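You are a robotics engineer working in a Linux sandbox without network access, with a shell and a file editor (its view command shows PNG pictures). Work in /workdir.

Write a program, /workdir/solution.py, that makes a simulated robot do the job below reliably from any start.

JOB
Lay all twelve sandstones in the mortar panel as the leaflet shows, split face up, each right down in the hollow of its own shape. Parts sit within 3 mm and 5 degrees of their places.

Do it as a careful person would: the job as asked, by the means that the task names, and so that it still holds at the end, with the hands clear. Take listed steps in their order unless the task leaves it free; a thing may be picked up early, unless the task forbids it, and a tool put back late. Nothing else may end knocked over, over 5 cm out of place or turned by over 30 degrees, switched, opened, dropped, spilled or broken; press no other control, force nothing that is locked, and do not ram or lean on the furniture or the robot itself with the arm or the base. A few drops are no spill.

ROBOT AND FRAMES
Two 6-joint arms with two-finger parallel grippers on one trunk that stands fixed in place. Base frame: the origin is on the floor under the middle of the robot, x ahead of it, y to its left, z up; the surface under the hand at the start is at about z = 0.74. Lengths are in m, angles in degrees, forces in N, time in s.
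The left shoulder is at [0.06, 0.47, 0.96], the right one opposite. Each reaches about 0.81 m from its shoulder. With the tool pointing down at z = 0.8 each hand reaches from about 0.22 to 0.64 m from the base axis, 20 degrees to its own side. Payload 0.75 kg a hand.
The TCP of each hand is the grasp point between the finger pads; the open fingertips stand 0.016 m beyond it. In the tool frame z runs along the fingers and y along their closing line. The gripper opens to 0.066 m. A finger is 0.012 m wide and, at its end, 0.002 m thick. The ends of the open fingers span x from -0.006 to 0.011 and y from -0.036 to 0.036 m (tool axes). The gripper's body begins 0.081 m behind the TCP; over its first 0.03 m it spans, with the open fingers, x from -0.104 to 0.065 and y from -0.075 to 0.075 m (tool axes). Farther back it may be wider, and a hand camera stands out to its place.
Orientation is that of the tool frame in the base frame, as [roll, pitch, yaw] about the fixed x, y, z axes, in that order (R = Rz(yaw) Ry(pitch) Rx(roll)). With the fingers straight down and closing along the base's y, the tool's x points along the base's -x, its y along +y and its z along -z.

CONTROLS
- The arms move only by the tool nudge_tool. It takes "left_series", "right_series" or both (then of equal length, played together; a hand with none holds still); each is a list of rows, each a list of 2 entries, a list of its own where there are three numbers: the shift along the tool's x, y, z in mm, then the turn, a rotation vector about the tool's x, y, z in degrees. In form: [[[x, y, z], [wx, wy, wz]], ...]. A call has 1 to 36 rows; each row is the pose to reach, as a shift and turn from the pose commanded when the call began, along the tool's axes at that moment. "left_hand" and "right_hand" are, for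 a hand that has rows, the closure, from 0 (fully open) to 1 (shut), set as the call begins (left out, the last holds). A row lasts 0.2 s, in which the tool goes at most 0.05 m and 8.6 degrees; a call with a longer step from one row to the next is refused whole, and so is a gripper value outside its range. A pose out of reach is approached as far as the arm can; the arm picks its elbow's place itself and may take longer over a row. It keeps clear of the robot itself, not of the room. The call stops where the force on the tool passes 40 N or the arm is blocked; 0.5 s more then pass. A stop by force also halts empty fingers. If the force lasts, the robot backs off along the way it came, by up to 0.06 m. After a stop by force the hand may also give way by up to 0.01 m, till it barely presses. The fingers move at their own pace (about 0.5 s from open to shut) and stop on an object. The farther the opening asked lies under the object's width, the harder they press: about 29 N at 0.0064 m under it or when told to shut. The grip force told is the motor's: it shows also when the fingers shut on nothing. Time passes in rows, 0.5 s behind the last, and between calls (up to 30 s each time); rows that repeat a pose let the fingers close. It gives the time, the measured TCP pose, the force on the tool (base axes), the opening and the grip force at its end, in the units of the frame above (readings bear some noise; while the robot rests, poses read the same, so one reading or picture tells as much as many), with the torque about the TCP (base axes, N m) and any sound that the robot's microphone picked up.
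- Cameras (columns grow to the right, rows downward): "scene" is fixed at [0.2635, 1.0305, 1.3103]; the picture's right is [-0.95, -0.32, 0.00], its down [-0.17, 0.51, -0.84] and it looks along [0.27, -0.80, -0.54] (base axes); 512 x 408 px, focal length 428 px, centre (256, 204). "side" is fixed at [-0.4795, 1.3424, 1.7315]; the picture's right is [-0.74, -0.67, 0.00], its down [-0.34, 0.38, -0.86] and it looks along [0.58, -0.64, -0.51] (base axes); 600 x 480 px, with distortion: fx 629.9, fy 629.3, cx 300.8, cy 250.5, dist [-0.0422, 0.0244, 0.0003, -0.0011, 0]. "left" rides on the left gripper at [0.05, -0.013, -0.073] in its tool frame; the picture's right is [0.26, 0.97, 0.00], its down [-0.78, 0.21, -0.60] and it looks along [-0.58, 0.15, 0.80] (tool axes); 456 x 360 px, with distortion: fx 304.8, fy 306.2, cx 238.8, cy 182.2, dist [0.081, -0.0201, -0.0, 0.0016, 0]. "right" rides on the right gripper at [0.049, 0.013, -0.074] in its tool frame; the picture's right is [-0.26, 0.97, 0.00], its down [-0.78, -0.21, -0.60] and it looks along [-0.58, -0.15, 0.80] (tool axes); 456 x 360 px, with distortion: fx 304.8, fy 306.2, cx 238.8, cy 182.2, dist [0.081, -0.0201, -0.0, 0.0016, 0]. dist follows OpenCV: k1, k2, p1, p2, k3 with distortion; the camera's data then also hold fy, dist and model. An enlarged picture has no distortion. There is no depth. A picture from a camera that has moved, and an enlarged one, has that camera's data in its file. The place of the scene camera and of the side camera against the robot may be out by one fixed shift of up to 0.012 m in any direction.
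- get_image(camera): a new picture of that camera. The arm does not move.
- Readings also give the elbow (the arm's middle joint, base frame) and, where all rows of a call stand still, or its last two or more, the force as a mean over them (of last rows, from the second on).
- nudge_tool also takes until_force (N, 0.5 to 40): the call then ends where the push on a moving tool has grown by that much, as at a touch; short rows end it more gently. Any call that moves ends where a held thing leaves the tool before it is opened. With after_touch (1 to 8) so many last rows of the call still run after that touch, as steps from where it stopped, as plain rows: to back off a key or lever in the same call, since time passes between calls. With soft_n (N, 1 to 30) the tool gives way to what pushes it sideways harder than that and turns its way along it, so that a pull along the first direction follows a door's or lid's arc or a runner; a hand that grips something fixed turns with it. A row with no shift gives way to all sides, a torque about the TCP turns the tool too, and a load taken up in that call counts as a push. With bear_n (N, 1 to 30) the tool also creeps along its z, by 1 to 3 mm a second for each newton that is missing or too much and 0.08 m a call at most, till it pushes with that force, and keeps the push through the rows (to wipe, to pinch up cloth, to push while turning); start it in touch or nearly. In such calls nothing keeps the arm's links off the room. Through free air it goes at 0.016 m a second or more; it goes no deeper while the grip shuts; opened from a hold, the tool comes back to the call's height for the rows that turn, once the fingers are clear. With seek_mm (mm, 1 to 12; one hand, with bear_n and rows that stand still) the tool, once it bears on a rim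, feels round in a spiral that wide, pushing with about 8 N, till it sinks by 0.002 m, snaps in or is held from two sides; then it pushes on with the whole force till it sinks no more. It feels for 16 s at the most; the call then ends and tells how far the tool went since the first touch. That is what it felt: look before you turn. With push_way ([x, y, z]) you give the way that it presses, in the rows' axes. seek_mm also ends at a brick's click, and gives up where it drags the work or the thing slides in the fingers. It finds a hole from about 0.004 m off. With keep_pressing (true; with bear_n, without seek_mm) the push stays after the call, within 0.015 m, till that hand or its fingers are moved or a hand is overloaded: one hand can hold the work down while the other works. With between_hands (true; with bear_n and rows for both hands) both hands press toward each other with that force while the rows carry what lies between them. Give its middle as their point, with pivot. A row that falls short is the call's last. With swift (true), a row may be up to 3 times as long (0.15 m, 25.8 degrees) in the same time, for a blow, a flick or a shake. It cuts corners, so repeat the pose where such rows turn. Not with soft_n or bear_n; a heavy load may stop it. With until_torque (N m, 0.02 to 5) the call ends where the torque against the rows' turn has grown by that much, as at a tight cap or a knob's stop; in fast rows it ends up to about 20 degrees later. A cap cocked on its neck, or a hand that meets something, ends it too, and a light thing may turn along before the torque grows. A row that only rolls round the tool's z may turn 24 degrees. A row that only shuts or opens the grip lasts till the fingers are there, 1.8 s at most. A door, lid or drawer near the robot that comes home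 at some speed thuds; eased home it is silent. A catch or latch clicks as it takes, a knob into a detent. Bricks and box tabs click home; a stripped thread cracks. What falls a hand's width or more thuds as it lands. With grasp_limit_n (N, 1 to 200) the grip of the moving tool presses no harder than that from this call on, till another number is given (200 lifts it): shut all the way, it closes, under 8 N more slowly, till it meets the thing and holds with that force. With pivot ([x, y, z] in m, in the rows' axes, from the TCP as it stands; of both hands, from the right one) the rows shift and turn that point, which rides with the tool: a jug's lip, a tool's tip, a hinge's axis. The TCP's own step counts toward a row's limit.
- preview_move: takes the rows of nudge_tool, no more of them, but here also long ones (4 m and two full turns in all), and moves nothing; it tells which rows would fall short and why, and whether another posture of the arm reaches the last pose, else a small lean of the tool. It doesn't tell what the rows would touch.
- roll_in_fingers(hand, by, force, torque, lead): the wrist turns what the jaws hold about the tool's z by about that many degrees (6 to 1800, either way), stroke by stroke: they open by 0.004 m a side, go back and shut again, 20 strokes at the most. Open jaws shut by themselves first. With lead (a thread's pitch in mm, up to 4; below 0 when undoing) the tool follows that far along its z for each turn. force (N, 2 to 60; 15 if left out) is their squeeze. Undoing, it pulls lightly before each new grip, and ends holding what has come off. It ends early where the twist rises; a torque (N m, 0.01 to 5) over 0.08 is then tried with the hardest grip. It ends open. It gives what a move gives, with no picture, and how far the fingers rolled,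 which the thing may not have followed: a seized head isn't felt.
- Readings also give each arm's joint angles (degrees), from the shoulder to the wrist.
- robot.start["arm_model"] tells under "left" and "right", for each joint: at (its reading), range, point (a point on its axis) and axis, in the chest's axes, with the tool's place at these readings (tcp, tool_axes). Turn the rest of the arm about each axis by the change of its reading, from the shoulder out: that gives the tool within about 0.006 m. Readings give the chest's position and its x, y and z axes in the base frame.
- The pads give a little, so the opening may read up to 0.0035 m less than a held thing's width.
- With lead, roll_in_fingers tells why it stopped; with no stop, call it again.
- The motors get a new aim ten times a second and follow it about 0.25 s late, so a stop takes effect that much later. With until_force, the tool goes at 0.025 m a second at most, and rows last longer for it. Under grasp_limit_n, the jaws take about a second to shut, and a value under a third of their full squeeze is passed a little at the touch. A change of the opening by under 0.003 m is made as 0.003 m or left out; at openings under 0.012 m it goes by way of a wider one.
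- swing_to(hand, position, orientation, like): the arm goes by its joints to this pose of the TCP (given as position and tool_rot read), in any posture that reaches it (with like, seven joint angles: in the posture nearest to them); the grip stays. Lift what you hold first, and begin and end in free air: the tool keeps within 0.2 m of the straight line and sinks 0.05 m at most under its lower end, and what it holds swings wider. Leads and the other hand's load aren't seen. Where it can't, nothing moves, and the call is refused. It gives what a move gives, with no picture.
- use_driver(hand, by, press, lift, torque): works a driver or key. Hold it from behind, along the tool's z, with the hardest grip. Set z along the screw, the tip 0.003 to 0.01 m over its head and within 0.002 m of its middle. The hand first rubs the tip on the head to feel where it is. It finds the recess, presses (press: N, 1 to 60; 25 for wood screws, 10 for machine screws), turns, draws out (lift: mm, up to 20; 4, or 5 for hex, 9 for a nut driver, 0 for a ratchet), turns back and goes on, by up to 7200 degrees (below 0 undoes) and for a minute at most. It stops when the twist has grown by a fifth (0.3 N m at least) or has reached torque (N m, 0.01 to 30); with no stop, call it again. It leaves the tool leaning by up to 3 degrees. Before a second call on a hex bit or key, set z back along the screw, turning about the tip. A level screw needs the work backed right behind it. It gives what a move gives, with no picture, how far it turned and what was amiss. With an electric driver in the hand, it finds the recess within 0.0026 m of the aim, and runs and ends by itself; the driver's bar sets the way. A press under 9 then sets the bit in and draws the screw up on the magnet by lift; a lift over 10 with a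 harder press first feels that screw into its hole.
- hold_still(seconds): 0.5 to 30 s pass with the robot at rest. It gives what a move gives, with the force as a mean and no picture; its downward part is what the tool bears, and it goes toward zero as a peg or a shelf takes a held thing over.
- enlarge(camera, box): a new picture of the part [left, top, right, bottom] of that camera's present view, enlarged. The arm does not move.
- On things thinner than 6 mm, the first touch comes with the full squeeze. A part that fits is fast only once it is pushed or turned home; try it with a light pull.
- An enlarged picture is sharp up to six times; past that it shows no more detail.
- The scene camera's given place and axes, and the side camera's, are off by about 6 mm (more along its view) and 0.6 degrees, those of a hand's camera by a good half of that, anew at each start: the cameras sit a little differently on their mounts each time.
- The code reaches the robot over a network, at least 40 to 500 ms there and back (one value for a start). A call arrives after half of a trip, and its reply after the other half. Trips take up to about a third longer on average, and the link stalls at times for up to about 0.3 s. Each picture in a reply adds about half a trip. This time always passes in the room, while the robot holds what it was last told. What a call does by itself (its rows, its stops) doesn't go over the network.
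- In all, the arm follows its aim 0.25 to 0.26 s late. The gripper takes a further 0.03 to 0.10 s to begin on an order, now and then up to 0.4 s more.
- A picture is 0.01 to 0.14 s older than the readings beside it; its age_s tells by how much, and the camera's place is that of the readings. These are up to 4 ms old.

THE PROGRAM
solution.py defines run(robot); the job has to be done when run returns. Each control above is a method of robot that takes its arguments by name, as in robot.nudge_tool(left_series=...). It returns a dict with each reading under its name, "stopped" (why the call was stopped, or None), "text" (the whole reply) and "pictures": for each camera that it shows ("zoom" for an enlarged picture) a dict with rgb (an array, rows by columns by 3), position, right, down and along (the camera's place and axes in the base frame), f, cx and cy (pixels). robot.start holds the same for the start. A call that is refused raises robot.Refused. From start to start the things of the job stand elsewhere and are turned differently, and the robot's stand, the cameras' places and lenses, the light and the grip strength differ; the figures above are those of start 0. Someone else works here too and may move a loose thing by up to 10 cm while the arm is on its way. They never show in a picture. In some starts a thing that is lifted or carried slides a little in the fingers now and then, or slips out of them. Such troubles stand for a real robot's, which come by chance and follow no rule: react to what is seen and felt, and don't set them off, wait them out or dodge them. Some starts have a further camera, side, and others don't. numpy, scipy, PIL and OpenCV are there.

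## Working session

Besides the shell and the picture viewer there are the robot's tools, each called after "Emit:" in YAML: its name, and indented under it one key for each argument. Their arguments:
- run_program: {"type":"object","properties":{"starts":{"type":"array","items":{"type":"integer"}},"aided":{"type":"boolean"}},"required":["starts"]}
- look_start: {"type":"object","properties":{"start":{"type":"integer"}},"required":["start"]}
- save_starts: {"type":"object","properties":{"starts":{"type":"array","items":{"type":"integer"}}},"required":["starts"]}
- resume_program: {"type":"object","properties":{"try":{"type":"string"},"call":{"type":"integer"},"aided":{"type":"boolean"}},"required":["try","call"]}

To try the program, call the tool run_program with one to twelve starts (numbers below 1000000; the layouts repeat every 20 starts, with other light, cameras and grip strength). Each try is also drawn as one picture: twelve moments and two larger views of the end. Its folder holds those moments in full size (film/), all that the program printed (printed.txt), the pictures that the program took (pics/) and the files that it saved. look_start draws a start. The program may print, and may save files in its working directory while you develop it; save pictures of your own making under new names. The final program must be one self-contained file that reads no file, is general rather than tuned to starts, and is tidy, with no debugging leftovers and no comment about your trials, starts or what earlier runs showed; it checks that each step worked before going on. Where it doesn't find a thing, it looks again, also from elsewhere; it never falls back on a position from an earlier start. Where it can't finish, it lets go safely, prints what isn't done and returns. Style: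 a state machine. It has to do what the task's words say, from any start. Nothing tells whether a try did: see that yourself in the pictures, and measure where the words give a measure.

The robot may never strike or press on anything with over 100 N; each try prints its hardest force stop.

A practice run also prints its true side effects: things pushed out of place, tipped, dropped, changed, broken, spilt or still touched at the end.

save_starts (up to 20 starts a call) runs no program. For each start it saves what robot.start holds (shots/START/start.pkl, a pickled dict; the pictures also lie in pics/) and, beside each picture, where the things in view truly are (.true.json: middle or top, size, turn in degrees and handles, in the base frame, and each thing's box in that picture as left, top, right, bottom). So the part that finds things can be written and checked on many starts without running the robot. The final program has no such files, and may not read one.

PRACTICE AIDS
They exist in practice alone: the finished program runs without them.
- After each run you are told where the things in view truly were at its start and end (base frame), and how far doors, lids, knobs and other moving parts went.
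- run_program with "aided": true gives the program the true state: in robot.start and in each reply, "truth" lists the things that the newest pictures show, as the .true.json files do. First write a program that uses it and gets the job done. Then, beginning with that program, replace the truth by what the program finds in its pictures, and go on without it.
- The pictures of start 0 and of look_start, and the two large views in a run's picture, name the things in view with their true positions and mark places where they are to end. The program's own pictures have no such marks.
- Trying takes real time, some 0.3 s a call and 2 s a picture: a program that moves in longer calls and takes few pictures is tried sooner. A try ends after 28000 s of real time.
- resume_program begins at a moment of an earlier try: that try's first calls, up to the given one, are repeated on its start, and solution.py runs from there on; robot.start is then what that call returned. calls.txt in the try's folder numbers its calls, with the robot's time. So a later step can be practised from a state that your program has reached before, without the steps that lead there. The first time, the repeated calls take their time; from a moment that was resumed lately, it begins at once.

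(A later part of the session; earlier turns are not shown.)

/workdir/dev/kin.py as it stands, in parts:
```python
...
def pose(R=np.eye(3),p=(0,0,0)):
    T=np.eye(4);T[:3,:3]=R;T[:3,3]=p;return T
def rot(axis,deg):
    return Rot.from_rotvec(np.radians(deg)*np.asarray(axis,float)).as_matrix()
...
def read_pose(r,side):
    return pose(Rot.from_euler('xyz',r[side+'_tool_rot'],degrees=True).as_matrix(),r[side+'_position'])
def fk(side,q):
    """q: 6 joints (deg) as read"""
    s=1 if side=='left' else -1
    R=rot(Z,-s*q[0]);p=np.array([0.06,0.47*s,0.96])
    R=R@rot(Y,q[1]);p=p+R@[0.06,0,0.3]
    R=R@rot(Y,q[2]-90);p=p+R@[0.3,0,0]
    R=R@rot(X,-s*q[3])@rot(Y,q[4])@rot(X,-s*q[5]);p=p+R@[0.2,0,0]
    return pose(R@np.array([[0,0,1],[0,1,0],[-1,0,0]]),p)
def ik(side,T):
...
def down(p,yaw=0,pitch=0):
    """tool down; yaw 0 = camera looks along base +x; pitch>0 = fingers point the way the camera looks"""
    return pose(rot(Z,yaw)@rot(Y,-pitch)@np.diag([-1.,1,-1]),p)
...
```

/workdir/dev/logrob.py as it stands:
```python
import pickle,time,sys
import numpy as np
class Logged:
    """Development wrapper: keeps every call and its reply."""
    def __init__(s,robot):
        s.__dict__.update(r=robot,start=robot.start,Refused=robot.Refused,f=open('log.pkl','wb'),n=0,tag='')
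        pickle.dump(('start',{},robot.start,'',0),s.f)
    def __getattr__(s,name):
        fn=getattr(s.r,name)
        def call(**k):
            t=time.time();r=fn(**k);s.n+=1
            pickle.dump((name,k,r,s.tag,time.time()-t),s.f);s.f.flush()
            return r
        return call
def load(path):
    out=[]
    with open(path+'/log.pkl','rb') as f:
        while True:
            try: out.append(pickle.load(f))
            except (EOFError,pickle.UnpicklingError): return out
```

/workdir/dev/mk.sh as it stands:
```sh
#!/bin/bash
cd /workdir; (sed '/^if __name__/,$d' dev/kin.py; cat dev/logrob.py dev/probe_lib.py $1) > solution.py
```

View /workdir/view/a.png

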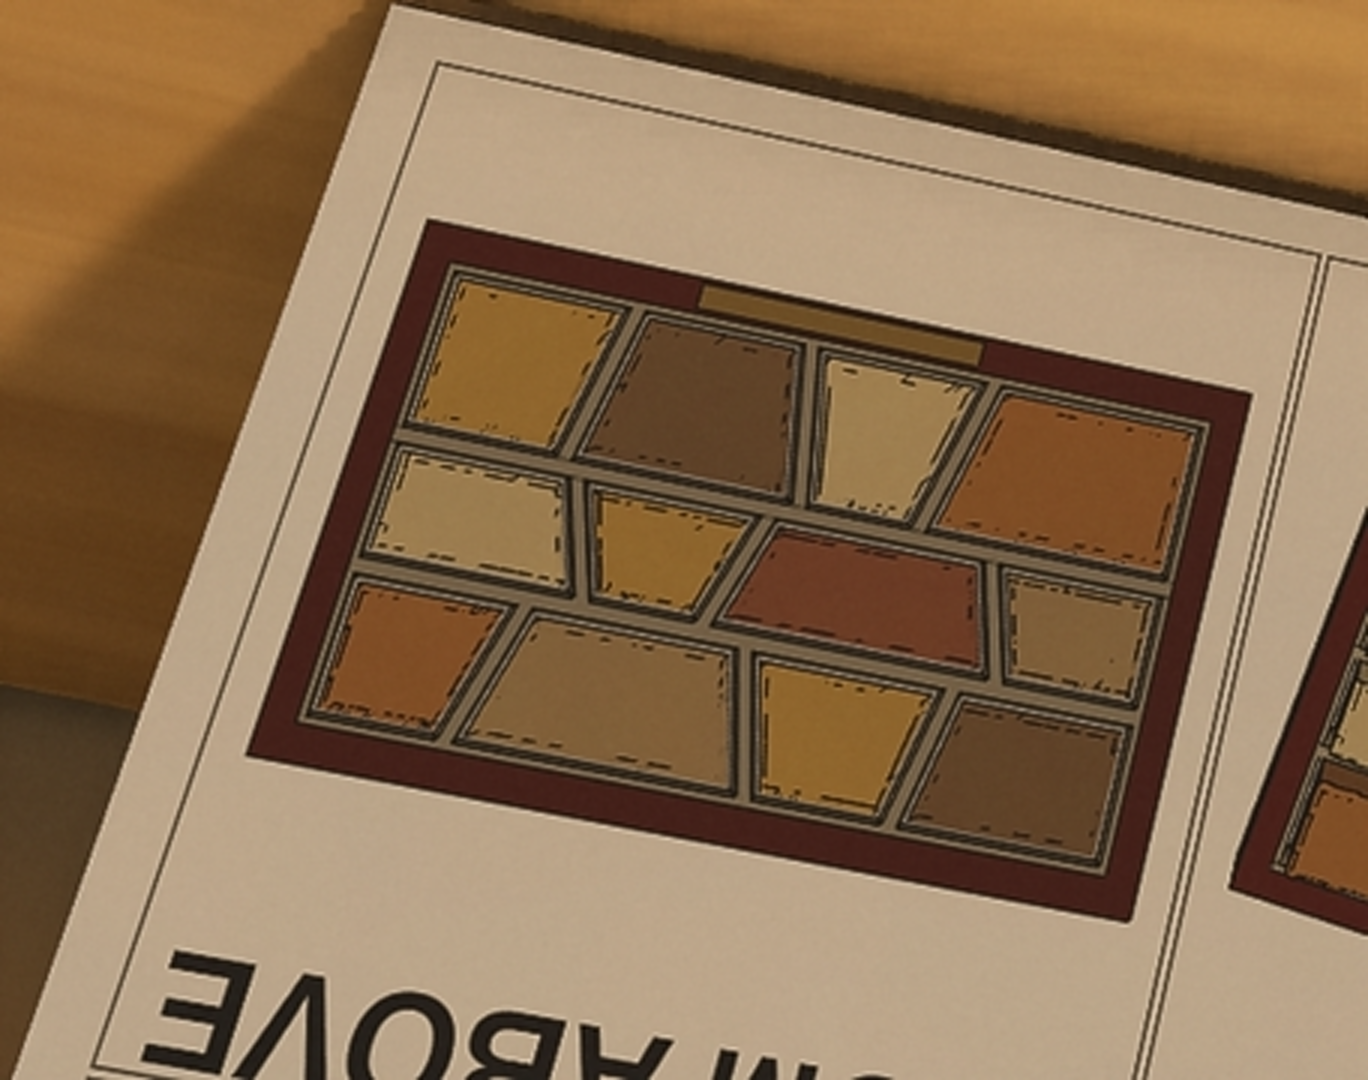

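View /workdir/view/b.png

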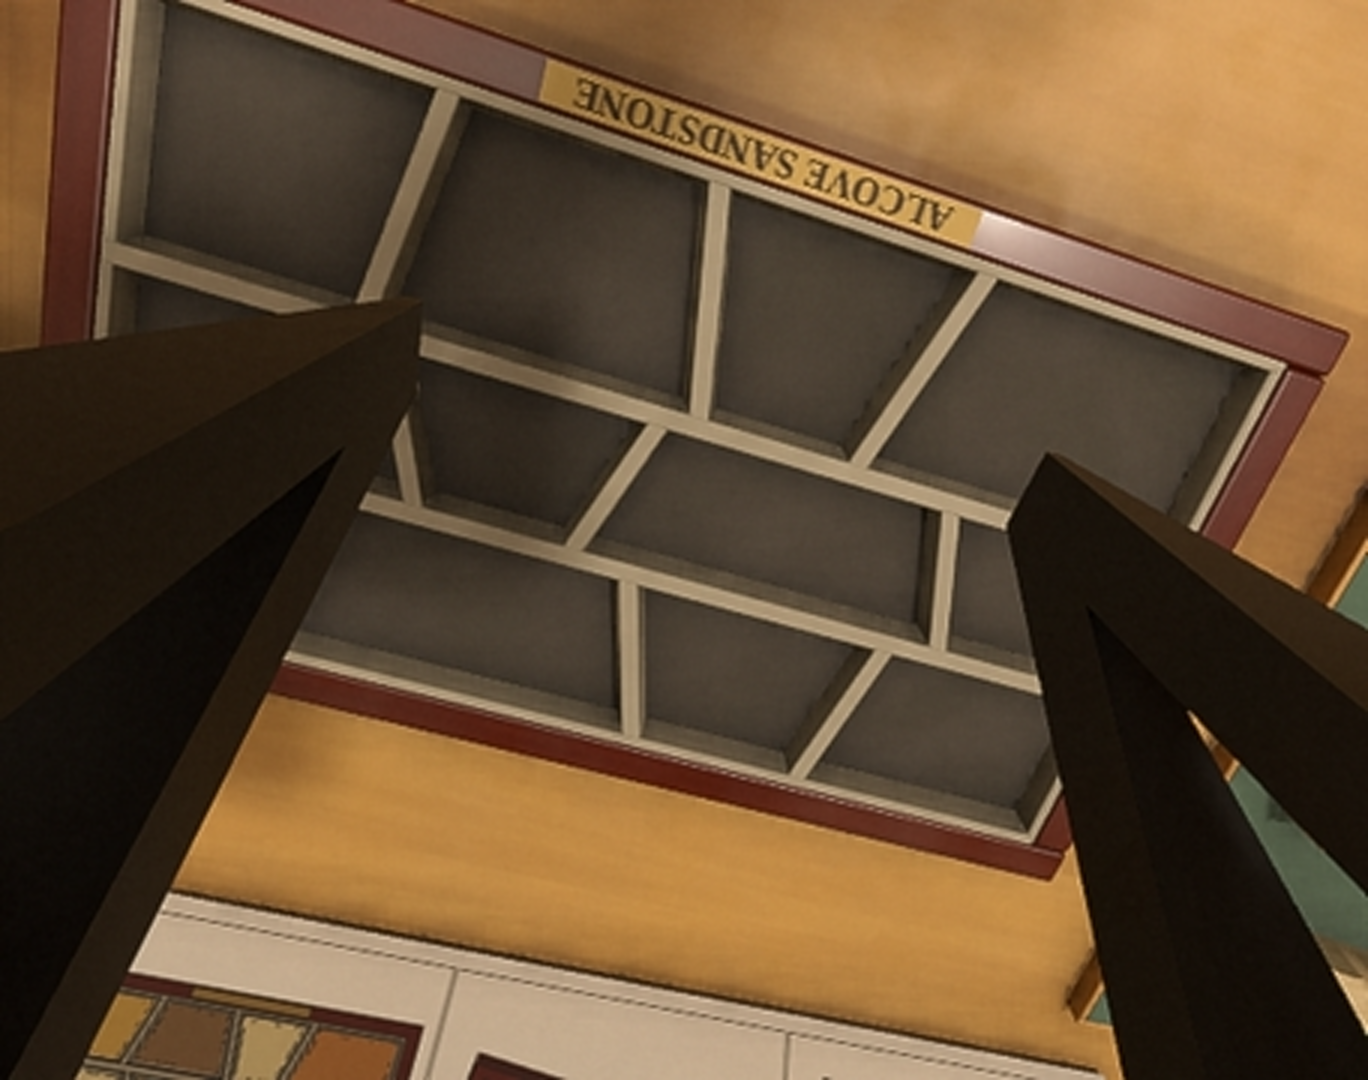

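```bash
cd /workdir; python3 - <<'E'
import cv2,numpy as np
im=cv2.imread('view/a.png')
S=4
def uv(x,y): return ((x+190)*S,(115-y)*S)
H=cv2.getPerspectiveTransform(np.float32([(428,220),(1252,393),(1131,921),(247,754)]),np.float32([uv(176,-102.5),uv(-176,-102.5),uv(-176,102.5),uv(176,102.5)]))
o=cv2.warpPerspective(im,H,(380*S,230*S),flags=cv2.INTER_CUBIC)
for x in range(-180,190,20): cv2.putText(o,str(x),(int(uv(x,0)[0])-10,20),0,.4,(255,0,0)); cv2.line(o,(int(uv(x,0)[0]),25),(int(uv(x,0)[0]),45),(255,0,0))
cv2.imwrite('view/a2.png',o)
E
```

```text
(no output)
```

View /workdir/view/a2.png

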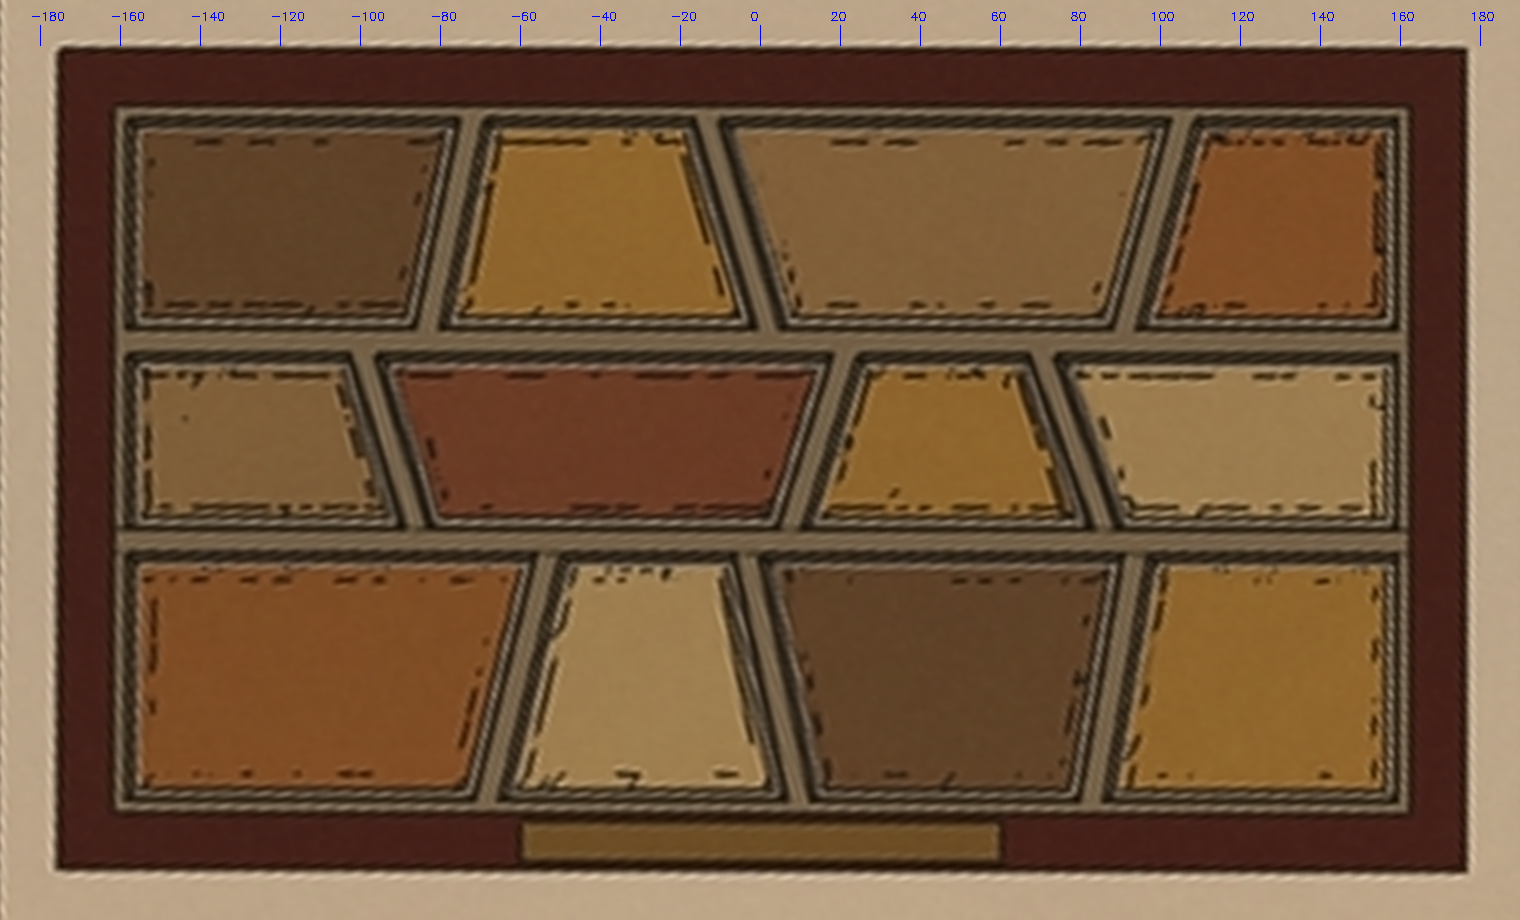

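```bash
cd /workdir; cat > dev/fitpanel0.py <<'E'
import sys; sys.path.insert(0,'/workdir/dev')
from kin import *
from logrob import load
import cv2
from scipy.optimize import least_squares
from scipy.ndimage import map_coordinates
np.set_printoptions(suppress=True,linewidth=200,precision=2)
log=load('/workdir/runs/003_start2')
YS=np.array([88.5,29.5,-20.5,-88.5])
D0=np.array([[-72,-84.3],[-14,3],[106.5,90],[-100,-85],[22,7],[69,87],[-52,-68],[-4,10],[94,82]],float) # x at upper y, lower y
def cells(D,YS=YS,W=162):
    out=[]
    for r in range(3):
        xs=[(-W,-W)]+[tuple(d) for d in D[3*r:3*r+3]]+[(W,W)]
        for k in range(4):
            out.append(np.array([[xs[k][1],YS[r+1]],[xs[k+1][1],YS[r+1]],[xs[k+1][0],YS[r]],[xs[k][0],YS[r]]]))
    return out
def inset(P,d):
    e=np.roll(P,-1,0)-P;e/=np.linalg.norm(e,axis=1)[:,None];n=np.c_[-e[:,1],e[:,0]];m=np.roll(n,1,0)
    return P+d*(n+m)/(1+(n*m).sum(1))[:,None]
def samples(D,h,YS=YS,z=0):
    pts=[];nn=[]
    for c in cells(D,YS):
        P=inset(c,h)
        for k in range(4):
            a,b=P[k],P[(k+1)%4];e=(b-a)/np.linalg.norm(b-a)
            for t in np.linspace(.12,.88,10): pts.append([*(a+t*(b-a)),z]);nn.append([-e[1],e[0],0])
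    return np.array(pts)/1000,np.array(nn)
def camT(p): return pose(Rot.from_matrix(np.c_[p['right'],p['down'],p['along']]).as_matrix(),p['position'])
def proj(p,M,P):
    c=P@M[:3,:3].T+M[:3,3];return c[:,:2]/c[:,2:]*p['f']+[p['cx'],p['cy']]
def upd(M,x): return M@pose(Rot.from_rotvec(x[:3]).as_matrix(),x[3:])
TP=pose(rot(Z,-90),[.5,.18,.764])
groups=[];last=None
for name,k,r,_,_ in log:
    if name=='enlarge':
        if k['box'][2]==456: groups.append(dict(r=last,pics=[]))
        groups[-1]['pics'].append(r['pictures']['zoom'])
    else: last=r
def gray(p,s):
    im=p['rgb'].astype(np.float32);return cv2.GaussianBlur(im[...,2],(0,0),s)
def coarse(g):
    p=g['pics'][0];M=np.linalg.inv(camT(p))@TP
    P,N=samples(D0,0);P2,_=samples(D0,9)
    for s,steps in((4,np.arange(-40,41,2)),):
        G=gray(p,1.5);best=None
        u=proj(p,M,P);u2=proj(p,M,P2)
        for dx in steps:
            for dy in steps:
                a=map_coordinates(G,[u[:,1]+dy,u[:,0]+dx],order=0,cval=0);b=map_coordinates(G,[u2[:,1]+dy,u2[:,0]+dx],order=0,cval=0)
                sc=np.clip((a-b)*((a>0)&(b>0)),-30,30).sum()
                if best is None or sc>best[0]: best=(sc,dx,dy)
    M=pose(Rot.from_rotvec([-best[2]/p['f'],best[1]/p['f'],0]).as_matrix())@M
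    return M
def match(p,M,P,N,rng,sg=0.8):
    G=gray(p,sg);u=proj(p,M,P);cam=np.linalg.inv(M)[:3,3]
    T=np.c_[N[:,1],-N[:,0],N[:,2]];t=proj(p,M,P+T*1e-3)-u;t/=np.linalg.norm(t,axis=1)[:,None];n=np.c_[-t[:,1],t[:,0]];n*=np.sign(((proj(p,M,P+N*1e-3)-u)*n).sum(1))[:,None]
    s=np.arange(-rng,rng+.01,.25);q=u[:,None]+s[None,:,None]*n[:,None]
    v=map_coordinates(G,[q[...,1],q[...,0]],order=1,cval=np.nan);g=-(v[:,4:]-v[:,:-4]);s=s[2:-2]
    ok=np.isfinite(g).all(1);g=np.nan_to_num(g);j=g.argmax(1);ok&=(g.max(1)>5)&(j>0)&(j<len(s)-1)&(v.max(1)>60)
    hidden=((cam-P)*N).sum(1)<0
    return ok,u+s[j][:,None]*n,n,hidden
for g in groups:
    M=coarse(g);P,N=samples(D0,3)
    for it,rng in enumerate([8,6,4,3,3,3]):
        ms=[match(p,M,P,N,rng*(1 if i==0 else 1.5)) for i,p in enumerate(g['pics'][:1 if it<4 else 9])]
        f=lambda x:np.concatenate([((proj(p,upd(M,x),P[m[0]])-m[1][m[0]])*m[2][m[0]]).sum(1) for p,m in zip(g['pics'],ms)])
        o=least_squares(f,np.zeros(6),loss='cauchy',f_scale=rng/6);M=upd(M,o.x)
    g['M']=M;g['ms']=ms
    C=camT(g['pics'][0]);Ct=TP@np.linalg.inv(M)
    T=read_pose(g['r'],'left');Tt=Ct@np.linalg.inv(C)@T
    print(len(o.fun),np.median(abs(o.fun)).round(2),'q',np.delete(g['r']['left_joint angles'],2),'tcp err',(Tt[:3,3]-T[:3,3])*1000,'rot base',Rot.from_matrix(Tt[:3,:3]@T[:3,:3].T).as_rotvec(degrees=True),'tool',Rot.from_matrix(T[:3,:3].T@Tt[:3,:3]).as_rotvec(degrees=True),'dq',ik('left',Tt)-ik('left',T) if ik('left',Tt) is not None else None)
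def f(x):
    P,N=samples(D0+x[:18].reshape(9,2),3+x[18],YS+[x[19],x[20],x[21],x[22]])
    out=[[(x[19]+x[22])*100]]
    for i,g in enumerate(groups):
        M=upd(g['M'],x[23+6*i:29+6*i]/1000)
        for p,m in zip(g['pics'],g['ms']):
            out.append(((proj(p,M,P[m[0]])-m[1][m[0]])*m[2][m[0]]).sum(1))
    return np.concatenate(out)
o=least_squares(f,np.zeros(23+6*len(groups)),loss='cauchy',f_scale=.4,max_nfev=15)
print(D0+o.x[:18].reshape(9,2),3+o.x[18],YS+o.x[19:23],np.median(abs(o.fun)))
import pickle
for i,g in enumerate(groups): g['M']=upd(g['M'],o.x[23+6*i:29+6*i]/1000)
pickle.dump(groups,open('/workdir/view/groups.pkl','wb'))
E
time python3 dev/fitpanel0.py
```

```text
407 0.25 q [40.5 18.8 79.   0.1 83.  40.5] tcp err [-5.06 -8.89 -2.98] rot base [-3.36 -0.27  3.28] tool [ 3.39 -0.24 -3.25] dq [ 0.24 -1.23  2.47  2.38 -3.71  3.09]
364 0.25 q [ 33.8  38.2  55.    8.  100.4  34.4] tcp err [-4.09 -7.58 -3.27] rot base [-2.77 -0.54  3.29] tool [ 3.56 -0.48 -2.42] dq [-0.07 -1.95  4.    2.58 -4.48  2.4 ]
582 0.3 q [ 23.7  44.9  50.9  10.1 108.1  25.2] tcp err [-3.97 -6.89 -4.29] rot base [-2.14 -1.07  3.33] tool [ 3.39 -1.01 -2.08] dq [-0.15 -2.36  4.89  2.49 -4.86  2.15]
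490 0.29 q [ 33.   63.6  13.1  12.6 120.7  37.6] tcp err [-1.71 -9.42 -0.82] rot base [-2.85 -1.66  2.63] tool [ 3.6  -1.66 -1.45] dq [  0.14  -8.55  16.72   1.18 -11.51   0.41]
448 0.25 q [ 21.1  21.6  82.4  -0.2  78.3 -68.8] tcp err [-3.14 -2.91 -3.22] rot base [-3.49 -1.38  3.55] tool [-1.32 -3.61 -3.45] dq [-0.77 -1.92  3.63  2.93 -4.29  1.94]
875 0.26 q [ 30.3  28.4  80.4  -8.3  78.2 -58. ] tcp err [-5.71 -4.24 -5.28] rot base [-3.59 -1.26  3.44] tool [-0.66 -3.69 -3.5 ] dq [-0.38 -1.9   3.85  2.71 -4.57  2.69]
630 0.26 q [ 36.3  34.9  61.7   8.3  80.  125.2] tcp err [ 0.9  -6.05 -1.14] rot base [-3.29  0.42  3.43] tool [ 0.08  3.42 -3.33] dq [-0.52 -0.66  1.77  2.84 -3.09  2.07]
293 0.25 q [35.9 26.3 93.3  0.4 62.5 35.9] tcp err [-3.29 -8.07 -3.41] rot base [-3.02 -0.71  4.28] tool [ 3.16 -0.62 -4.19] dq [ 0.15 -0.73  2.01  2.47 -3.7   3.1 ]
189 0.24 q [ 40.1  29.6  88.6   9.3  45.2 -24.9] tcp err [-1.94 -4.22  0.18] rot base [-3.73  0.02  4.27] tool [ 0.49 -3.26 -4.62] dq [-0.03 -1.08  2.7   2.92 -4.37  2.25]
349 0.25 q [  19.5   31.3   79.2    0.1   71.  -120.7] tcp err [-1.47 -0.58 -3.77] rot base [-3.45 -1.38  3.87] tool [-3.6  -1.23 -3.79] dq [-1.05 -1.58  3.55  3.08 -4.44  1.57]
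[[ -71.65  -84.24]
 [ -14.8     2.92]
 [ 106.38   90.19]
 [-100.89  -85.13]
 [  22.03    6.24]
 [  69.06   87.29]
 [ -52.45  -69.42]
 [  -4.18   10.34]
 [  94.24   82.04]] 2.9095577096158003 [ 88.7   29.56 -20.59 -88.7 ] 0.17579000175955953
real	0m5.298s
user	0m6.978s
sys	0m0.140s
```

```bash
cd /workdir; cat > dev/truth.py <<'E'
import json,pickle,glob,numpy as np
SIZES=[(77,47),(72,47),(106,47),(58,47),(63,38),(107,38),(65,38),(79,38),(96,56),(65,56),(84,56),(67,56)]
def sid(t): return SIZES.index((round(t['size'][0]*1000),round(t['size'][1]*1000)))
def truth(i):
    out={}
    for f in glob.glob(f'/workdir/shots/{i}/pics/*.true.json'):
        for t in json.load(open(f))['things']:
            out[sid(t) if t['name'].endswith('sandstone') else t['name']]=t
    return out
E
cat > dev/reach.py <<'E'
import sys; sys.path.insert(0,'/workdir/dev')
from kin import *
from truth import *
np.set_printoptions(suppress=True,linewidth=200,precision=2)
YS=np.array([88.5,29.5,-20.5,-88.5])
D=np.array([[-71.6,-84.2],[-14.8,2.9],[106.4,90.2],[-100.9,-85.1],[22,6.2],[69.1,87.3],[-52.4,-69.4],[-4.2,10.3],[94.2,82]])
C=[]
for r in range(3):
    xs=[(-162,-162)]+[tuple(d) for d in D[3*r:3*r+3]]+[(162,162)]
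    for k in range(4): C.append([(sum(xs[k])+sum(xs[k+1]))/4000,(YS[r]+YS[r+1])/2000,0])
C=np.array(C)
def margin(side,p,yaw,pitch):
    s=1 if side=='left' else -1
    T=down(p,yaw,pitch);w=T[:3,3]-.2*T[:3,2]-[.06,.47*s,.96]
    e=np.radians(90-11.31-70);L=np.hypot(.06,.3)
    return L*np.cos(e)+np.sqrt(.09-(L*np.sin(e)-w[2])**2)-np.hypot(w[0],w[1])
def best(side,p,yaw,pm): return max(margin(side,p,yaw,t) for t in np.linspace(-pm,pm,9))
if __name__=='__main__':
  for i in range(20):
    t=truth(i);P=t['mortar panel'];H=C@rot(Z,P['yaw']).T+P['centre'];H[:,2]=.786
    print(i,P['centre'][:2],P['yaw'])
    for pm in(0,30):
        print('  hollow',pm,'L',np.array([best('left',h,P['yaw'],pm)*1000 for h in H]).round().astype(int),'R',np.array([best('right',h,P['yaw'],pm)*1000 for h in H]).round().astype(int))
    print('  stones',np.array([best('left' if t[k]['centre'][1]>.15 else 'right',np.r_[t[k]['centre'][:2],.783],t[k]['yaw'],30)*1000 for k in range(12)]).round().astype(int),''.join('L' if t[k]['centre'][1]>.15 else 'R' for k in range(12)))
E
python3 dev/reach.py
```

```text
0 [0.483, 0.192] -30.0
  hollow 0 L [215 137  49 -34 223 135  50 -24 199 118  45 -34] R [-246 -242 -246 -258 -193 -188 -192 -203 -133 -129 -133 -146]
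  hollow 30 L [312 234 146  62 320 232 147  73 293 213 140  62] R [-243 -242 -243 -248 -189 -188 -189 -193 -130 -129 -130 -134]
  stones [-13 220 198 178  87  63 252  44 195 178  26  38] RLLRRRLLRLRL
1 [0.504, 0.186] -94.0
  hollow 0 L [ 63  39   1 -45 118  88  47   4 170 136  96  46] R [-324 -257 -184 -117 -305 -227 -153  -92 -266 -190 -124  -55]
  hollow 30 L [ 76  65  41   5 131 118  91  58 188 172 145 105] R [-241 -177 -108  -46 -220 -144  -74  -16 -178 -105  -41   25]
  stones [-40 313 133 197  95   6 301  61 165 135  26  23] RLLRRRLLRLRL
2 [0.5, 0.18] -90.0
  hollow 0 L [ 75  44   0 -51 128  91  44  -3 177 136  91  35] R [-316 -251 -182 -119 -294 -219 -148  -90 -252 -179 -115  -50]
  hollow 30 L [ 95  78  47   6 150 129  95  57 205 181 147 101] R [-237 -175 -110  -53 -212 -140  -73  -20 -167  -97  -36   25]
  stones [ 21 393 130 169 194  74 330  39 314 190  66  43] RLLRRRLLRLRL
3 [0.486, 0.139] 17.0
  hollow 0 L [175 135  79  18 128  88  38 -12  68  32  -9 -58] R [ -94 -148 -214 -281  -49 -114 -181 -242  -21  -86 -147 -215]
  hollow 30 L [206 181 138  87 154 130  92  51  93  71  41   0] R [ -34  -82 -143 -205   14  -44 -106 -163   49  -10  -68 -133]
  stones [-49 343 234 112 130  76 337 132 224 249  48  62] RLLRRRLLRLRL
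4 [0.5, 0.115] 173.0
  hollow 0 L [-97 -31  39 101 -77   0  72 131 -38  37 103 171] R [-151 -103  -56  -20 -198 -147 -104  -74 -236 -192 -158 -128]
  hollow 30 L [-16  46 109 162   8  81 148 199  50 122 185 246] R [ -94  -53  -17    8 -144 -101  -68  -48 -186 -150 -124 -104]
  stones [-14 335 191 168  97  87 288 171 257 236  31  30] RLLRRRLLRLRL
5 [0.48, 0.217] 174.0
  hollow 0 L [-22  47 123 190  -8  74 151 214  25 104 175 248] R [-213 -171 -131 -100 -262 -217 -181 -155 -304 -265 -236 -210]
  hollow 30 L [ 63 129 199 257  82 160 233 290 118 195 263 331] R [-163 -129  -99  -79 -215 -178 -151 -135 -261 -230 -208 -192]
  stones [-56 343 280 119  81  20 316 153 251 139  17  45] RLLRRRLLRLRL
6 [0.5, 0.13] -90.0
  hollow 0 L [ 56  20 -29 -84 109  65  13 -38 154 106  57  -2] R [-274 -211 -144  -84 -251 -177 -108  -52 -207 -136  -74  -10]
  hollow 30 L [ 85  62  23 -23 140 111  70  27 192 159 119  68] R [-197 -138  -76  -22 -170 -100  -37   14 -124  -56    3   61]
  stones [ -8 213 133 165 141  75 301   4 286 141 -15  44] RLLRRRLLRLRL
7 [0.504, 0.138] -87.0
  hollow 0 L [ 63  25 -28 -84 115  68  13 -39 158 108  56  -5] R [-282 -221 -156  -99 -256 -185 -119  -66 -211 -142  -81  -21]
  hollow 30 L [ 95  69  28 -20 150 117  73  28 201 164 121  67] R [-208 -151  -92  -42 -178 -111  -51   -3 -130  -65   -9   46]
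  stones [ -8 272 116 212 127  81 376 107 253 264  33  66] RLLRRRLLRLRL
8 [0.501, 0.055] -178.0
  hollow 0 L [-131  -75  -18   30 -102  -35   24   70  -54   12   67  120] R [-132  -72   -9   44 -172 -108  -50   -6 -200 -144  -97  -54]
  hollow 30 L [-63 -13  35  72 -30  31  82 118  22  82 130 173] R [ -59   -4   50   94 -102  -44    5   40 -136  -86  -46  -12]
  stones [ 12 322 133 215 169 139 327  91 193 174  -6  44] RLLRRRLLRLRL
9 [0.5, 0.18] -90.0
  hollow 0 L [ 75  44   0 -51 128  91  44  -3 177 136  91  35] R [-316 -251 -182 -119 -294 -219 -148  -90 -252 -179 -115  -50]
  hollow 30 L [ 95  78  47   6 150 129  95  57 205 181 147 101] R [-237 -175 -110  -53 -212 -140  -73  -20 -167  -97  -36   25]
  stones [  8 331 135 145  81  61 284  40 209 274   1 159] RLLRRRLLRLRL
10 [0.491, 0.19] -5.0
  hollow 0 L [221 151  70 -10 199 125  49 -19 149  84  21 -48] R [-193 -221 -260 -304 -139 -173 -213 -253  -90 -125 -163 -209]
  hollow 30 L [302 237 159  82 271 205 134  69 216 159 102  36] R [-170 -190 -220 -256 -116 -138 -170 -203  -62  -86 -116 -155]
  stones [-34 275 147 167  88  67 386  87 269 173  12 133] RLLRRRLLRLRL
11 [0.475, 0.21] -5.0
  hollow 0 L [246 175  92  12 224 149  72   4 175 109  46 -24] R [-206 -232 -268 -310 -151 -182 -220 -259 -101 -133 -169 -213]
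  hollow 30 L [328 262 183 105 297 230 159  93 242 185 127  61] R [-185 -202 -230 -264 -130 -151 -180 -211  -76  -98 -125 -162]
  stones [  6 378 236 145 202  63 339 128 225 129  -3  36] RLLRRRLLRLRL
12 [0.455, 0.135] -159.0
  hollow 0 L [-30  12  50  75   8  60 100 125  64 115 153 183] R [-192 -124  -49   19 -225 -151  -81  -24 -243 -177 -119  -62]
  hollow 30 L [ 19  51  75  85  63 103 129 139 122 161 186 198] R [-108  -42   28   90 -144  -73   -8   43 -166 -103  -51    0]
  stones [-13 362 247 217 129  74 338  79 308 133 111  17] RLLRRRLLRLRL
13 [0.474, 0.217] -20.0
  hollow 0 L [244 167  79  -5 242 156  72  -1 208 130  59 -17] R [-245 -252 -268 -291 -190 -198 -215 -236 -132 -142 -158 -182]
  hollow 30 L [340 263 175  92 334 250 167  95 295 221 151  76] R [-245 -247 -253 -267 -190 -192 -199 -212 -131 -134 -141 -156]
  stones [-43 302 271 183 156  51 368  90 191 133  25  50] RLLRRRLLRLRL
14 [0.5, 0.13] -90.0
  hollow 0 L [ 56  20 -29 -84 109  65  13 -38 154 106  57  -2] R [-274 -211 -144  -84 -251 -177 -108  -52 -207 -136  -74  -10]
  hollow 30 L [ 85  62  23 -23 140 111  70  27 192 159 119  68] R [-197 -138  -76  -22 -170 -100  -37   14 -124  -56    3   61]
  stones [-55 275 239 228 193  90 308  96 243 134   9  23] RLLRRRLLRLRL
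15 [0.501, 0.139] -93.0
  hollow 0 L [ 52  21 -24 -75 106  67  20 -28 153 112  66  10] R [-283 -218 -147  -84 -262 -186 -114  -55 -221 -147  -83  -16]
  hollow 30 L [ 75  56  23 -19 130 107  71  32 184 158 123  76] R [-203 -141  -75  -17 -179 -106  -38   16 -135  -64   -2   60]
  stones [-19 345 148 155 159  75 322 123 293 169  92  67] RLLRRRLLRLRL
16 [0.503, 0.18] -92.0
  hollow 0 L [ 67  40  -2 -51 121  88  43  -2 171 134  91  38] R [-318 -252 -181 -116 -297 -221 -149  -89 -257 -183 -118  -50]
  hollow 30 L [ 84  70  41   3 139 122  91  55 195 175 144 100] R [-237 -175 -107  -48 -214 -140  -72  -16 -170  -99  -36   27]
  stones [-35 302 125 123 148  57 337  43 293 205   4  45] RLLRRRLLRLRL
17 [0.5, 0.18] -90.0
  hollow 0 L [ 75  44   0 -51 128  91  44  -3 177 136  91  35] R [-316 -251 -182 -119 -294 -219 -148  -90 -252 -179 -115  -50]
  hollow 30 L [ 95  78  47   6 150 129  95  57 205 181 147 101] R [-237 -175 -110  -53 -212 -140  -73  -20 -167  -97  -36   25]
  stones [  9 345 165  84 134  27 386 104 300 160  92  71] RLLRRRLLRLRL
18 [0.457, 0.282] -30.0
  hollow 0 L [270 195 109  26 289 201 116  42 275 192 118  39] R [-320 -310 -307 -312 -267 -256 -253 -257 -206 -196 -194 -199]
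  hollow 30 L [361 288 203 121 385 298 213 139 372 289 215 135] R [-312 -308 -307 -309 -258 -253 -253 -254 -198 -194 -194 -195]
  stones [-62 359 260  70 112   0 323 116 193 123 -60  25] RLLRRRLLRLRL
19 [0.493, 0.133] 10.0
  hollow 0 L [174 125  61  -6 133  82  24 -31  74  29 -18 -74] R [-107 -155 -215 -276  -59 -116 -177 -234  -24  -82 -139 -202]
  hollow 30 L [221 184 130  70 172 136  88  40 111  79  41  -7] R [ -57  -98 -151 -207   -6  -55 -109 -161   35  -15  -67 -126]
  stones [-33 395 272 155 165 106 300  53 306 126  34  37] RLLRRRLLRLRL
```

```bash
cd /workdir; cat > dev/probe_lib.py <<'E'
import sys; sys.path.insert(0,'/workdir/dev')
from truth import truth,sid
LIM=np.array([[-170,170],[-100,67],[14,175],[-170,170],[-100,122],[-170,170]])
def okq(q): return q is not None and (q>LIM[:,0]).all() and (q<LIM[:,1]).all()
class Arm:
    def __init__(s,rb,side):
        s.rb=rb;s.side=side;s.r=rb.start;s.cmd=down(rb.start[side+'_position']);s.q=ik(side,s.cmd)
    @property
    def T(s): return read_pose(s.r,s.side)
    def rows(s,Ts,hand=None,**k):
        for i in range(0,len(Ts),36):
            rows=[]
            for T in Ts[i:i+36]:
                D=np.linalg.inv(s.cmd)@T
                rows.append([(D[:3,3]*1000).tolist(),Rot.from_matrix(D[:3,:3]).as_rotvec(degrees=True).tolist()])
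            if hand is not None: k[s.side+'_hand']=hand
            s.rb.__dict__['tag']=(s.side,ik(s.side,T))
            s.r=s.rb.nudge_tool(**{s.side+'_series':rows},**k);s.cmd=T.copy()
        s.q=ik(s.side,s.cmd)
    def goq(s,q,hold=1,step=.04,turn=8,**k):
        n=1
        while True:
            Ts=[fk(s.side,s.q+(q-s.q)*i/n) for i in range(n+1)]
            if all(np.linalg.norm(a[:3,3]-b[:3,3])<step and Rot.from_matrix(a[:3,:3].T@b[:3,:3]).magnitude()<np.radians(turn) for a,b in zip(Ts,Ts[1:])): break
            n+=1
        s.rows(Ts[1:]+[Ts[-1]]*hold,**k)
    def go(s,T,**k): s.goq(ik(s.side,T),**k)
    def line(s,T,step=.01,hold=1,**k):
        D=np.linalg.inv(s.cmd)@T;rv=Rot.from_matrix(D[:3,:3]).as_rotvec()
        n=int(max(1,np.ceil(np.linalg.norm(D[:3,3])/step),np.ceil(np.linalg.norm(rv)/.12)))
        s.rows([s.cmd@pose(Rot.from_rotvec(rv*min(i+1,n)/n).as_matrix(),D[:3,3]*min(i+1,n)/n) for i in range(n+hold)],**k)
    def swing(s,T):
        s.rb.__dict__['tag']=(s.side,ik(s.side,T))
        s.r=s.rb.swing_to(hand=s.side,position=T[:3,3].tolist(),orientation=Rot.from_matrix(T[:3,:3]).as_euler('xyz',degrees=True).tolist());s.cmd=T.copy();s.q=ik(s.side,T)
    def pic(s,box=(0,0,456,360),tag=''):
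        s.rb.__dict__['tag']=(s.side,tag)
        return s.rb.enlarge(camera=s.side,box=list(box))
    def rep(s,tag=''):
        T=s.T;e=(T[:3,3]-s.cmd[:3,3])*1000
        q=np.delete(s.r[s.side+'_joint angles'],2)
        print(tag,s.side,'t',s.r['t'],'q',s.q.round(1),'e',e.round(1),'dq',(q-s.q).round(2),'F',s.r[s.side+'_contact_force'],'op',s.r[s.side+'_opening'],s.r['stopped'],[ (k,v) for k,v in s.r.items() if 'reach' in k or 'sound' in k or 'hear' in k])
def lookat(side,target,yaw,pitch,dist):
    T=down((0,0,0),yaw,pitch);sg=1 if side=='left' else -1
    T[:3,3]=np.array(target)-T[:3,:3]@(np.array([.05,-.013*sg,-.073])+dist*np.array([-.5,.13*sg,.856]))
    return T
def which(robot):
    for i in range(20):
        import pickle
        s=pickle.load(open(f'/workdir/shots/{i}/start.pkl','rb'))
        if np.allclose(s['left_position'],robot.start['left_position'],atol=.002) and np.allclose(s['right_position'],robot.start['right_position'],atol=.002): return i
np.set_printoptions(suppress=True,linewidth=200)
E
cat > dev/p3.py <<'E'
def run(robot):
    t0=time.time();i0=which(robot);tr=truth(i0);rng=np.random.default_rng(i0)
    rb=Logged(robot);A={s:Arm(rb,s) for s in('left','right')}
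    park={'left':down((.33,.45,1.0)),'right':down((.33,-.45,1.0))}
    for s in A: A[s].swing(park[s]);A[s].rep('park')
    pc=np.array(tr['mortar panel']['centre'])
    for s,a in A.items():
        n=0
        for tries in range(5000):
            if n>=14: break
            T=lookat(s,pc+np.r_[rng.uniform(-.05,.05,2),0],rng.uniform(-180,180),rng.uniform(-30,25),rng.uniform(.2,.55))
            q=ik(s,T)
            if not okq(q) or not .86<T[2,3]<1.05 or T[0,3]<.28 or T[0,3]>.6 or q[4]<25 or q[2]>125: continue
            n+=1;a.goq(q,hand=float(n%5==0));a.rep('cal');a.pic(tag='cal')
        for k in range(12):
            c=tr[k]['centre']
            if (c[1]>.15)!=(s=='left'): continue
            for tries in range(5000):
                T=lookat(s,c,rng.uniform(-180,180),rng.uniform(-30,10),rng.uniform(.17,.22)+tries*2e-5);q=ik(s,T)
                if okq(q) and T[2,3]>.86 and T[0,3]>.28 and T[0,3]<.62 and q[4]>25: break
            a.goq(q,hand=0.);a.rep('stone');a.pic((110,40,340,222),tag=k)
        for pit,yaw,hand in((-25,0,0.),(-25,0,1.),(-10,70,0.)):
            c=(.52,.52,.76) if s=='left' else (.52,-.19,.76)
            for tries in range(5000):
                T=lookat(s,c,yaw+rng.uniform(-1,1)*tries*.1,pit+tries*.01,.4);q=ik(s,T)
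                if okq(q) and T[0,3]>.25: break
            a.goq(q,hand=hand,hold=3);a.rep('over');a.pic(tag='over')
        a.go(park[s],hand=0.);a.rep('park')
    print('real',time.time()-t0)
E
dev/mk.sh dev/p3.py
```

```text
(no output)
```

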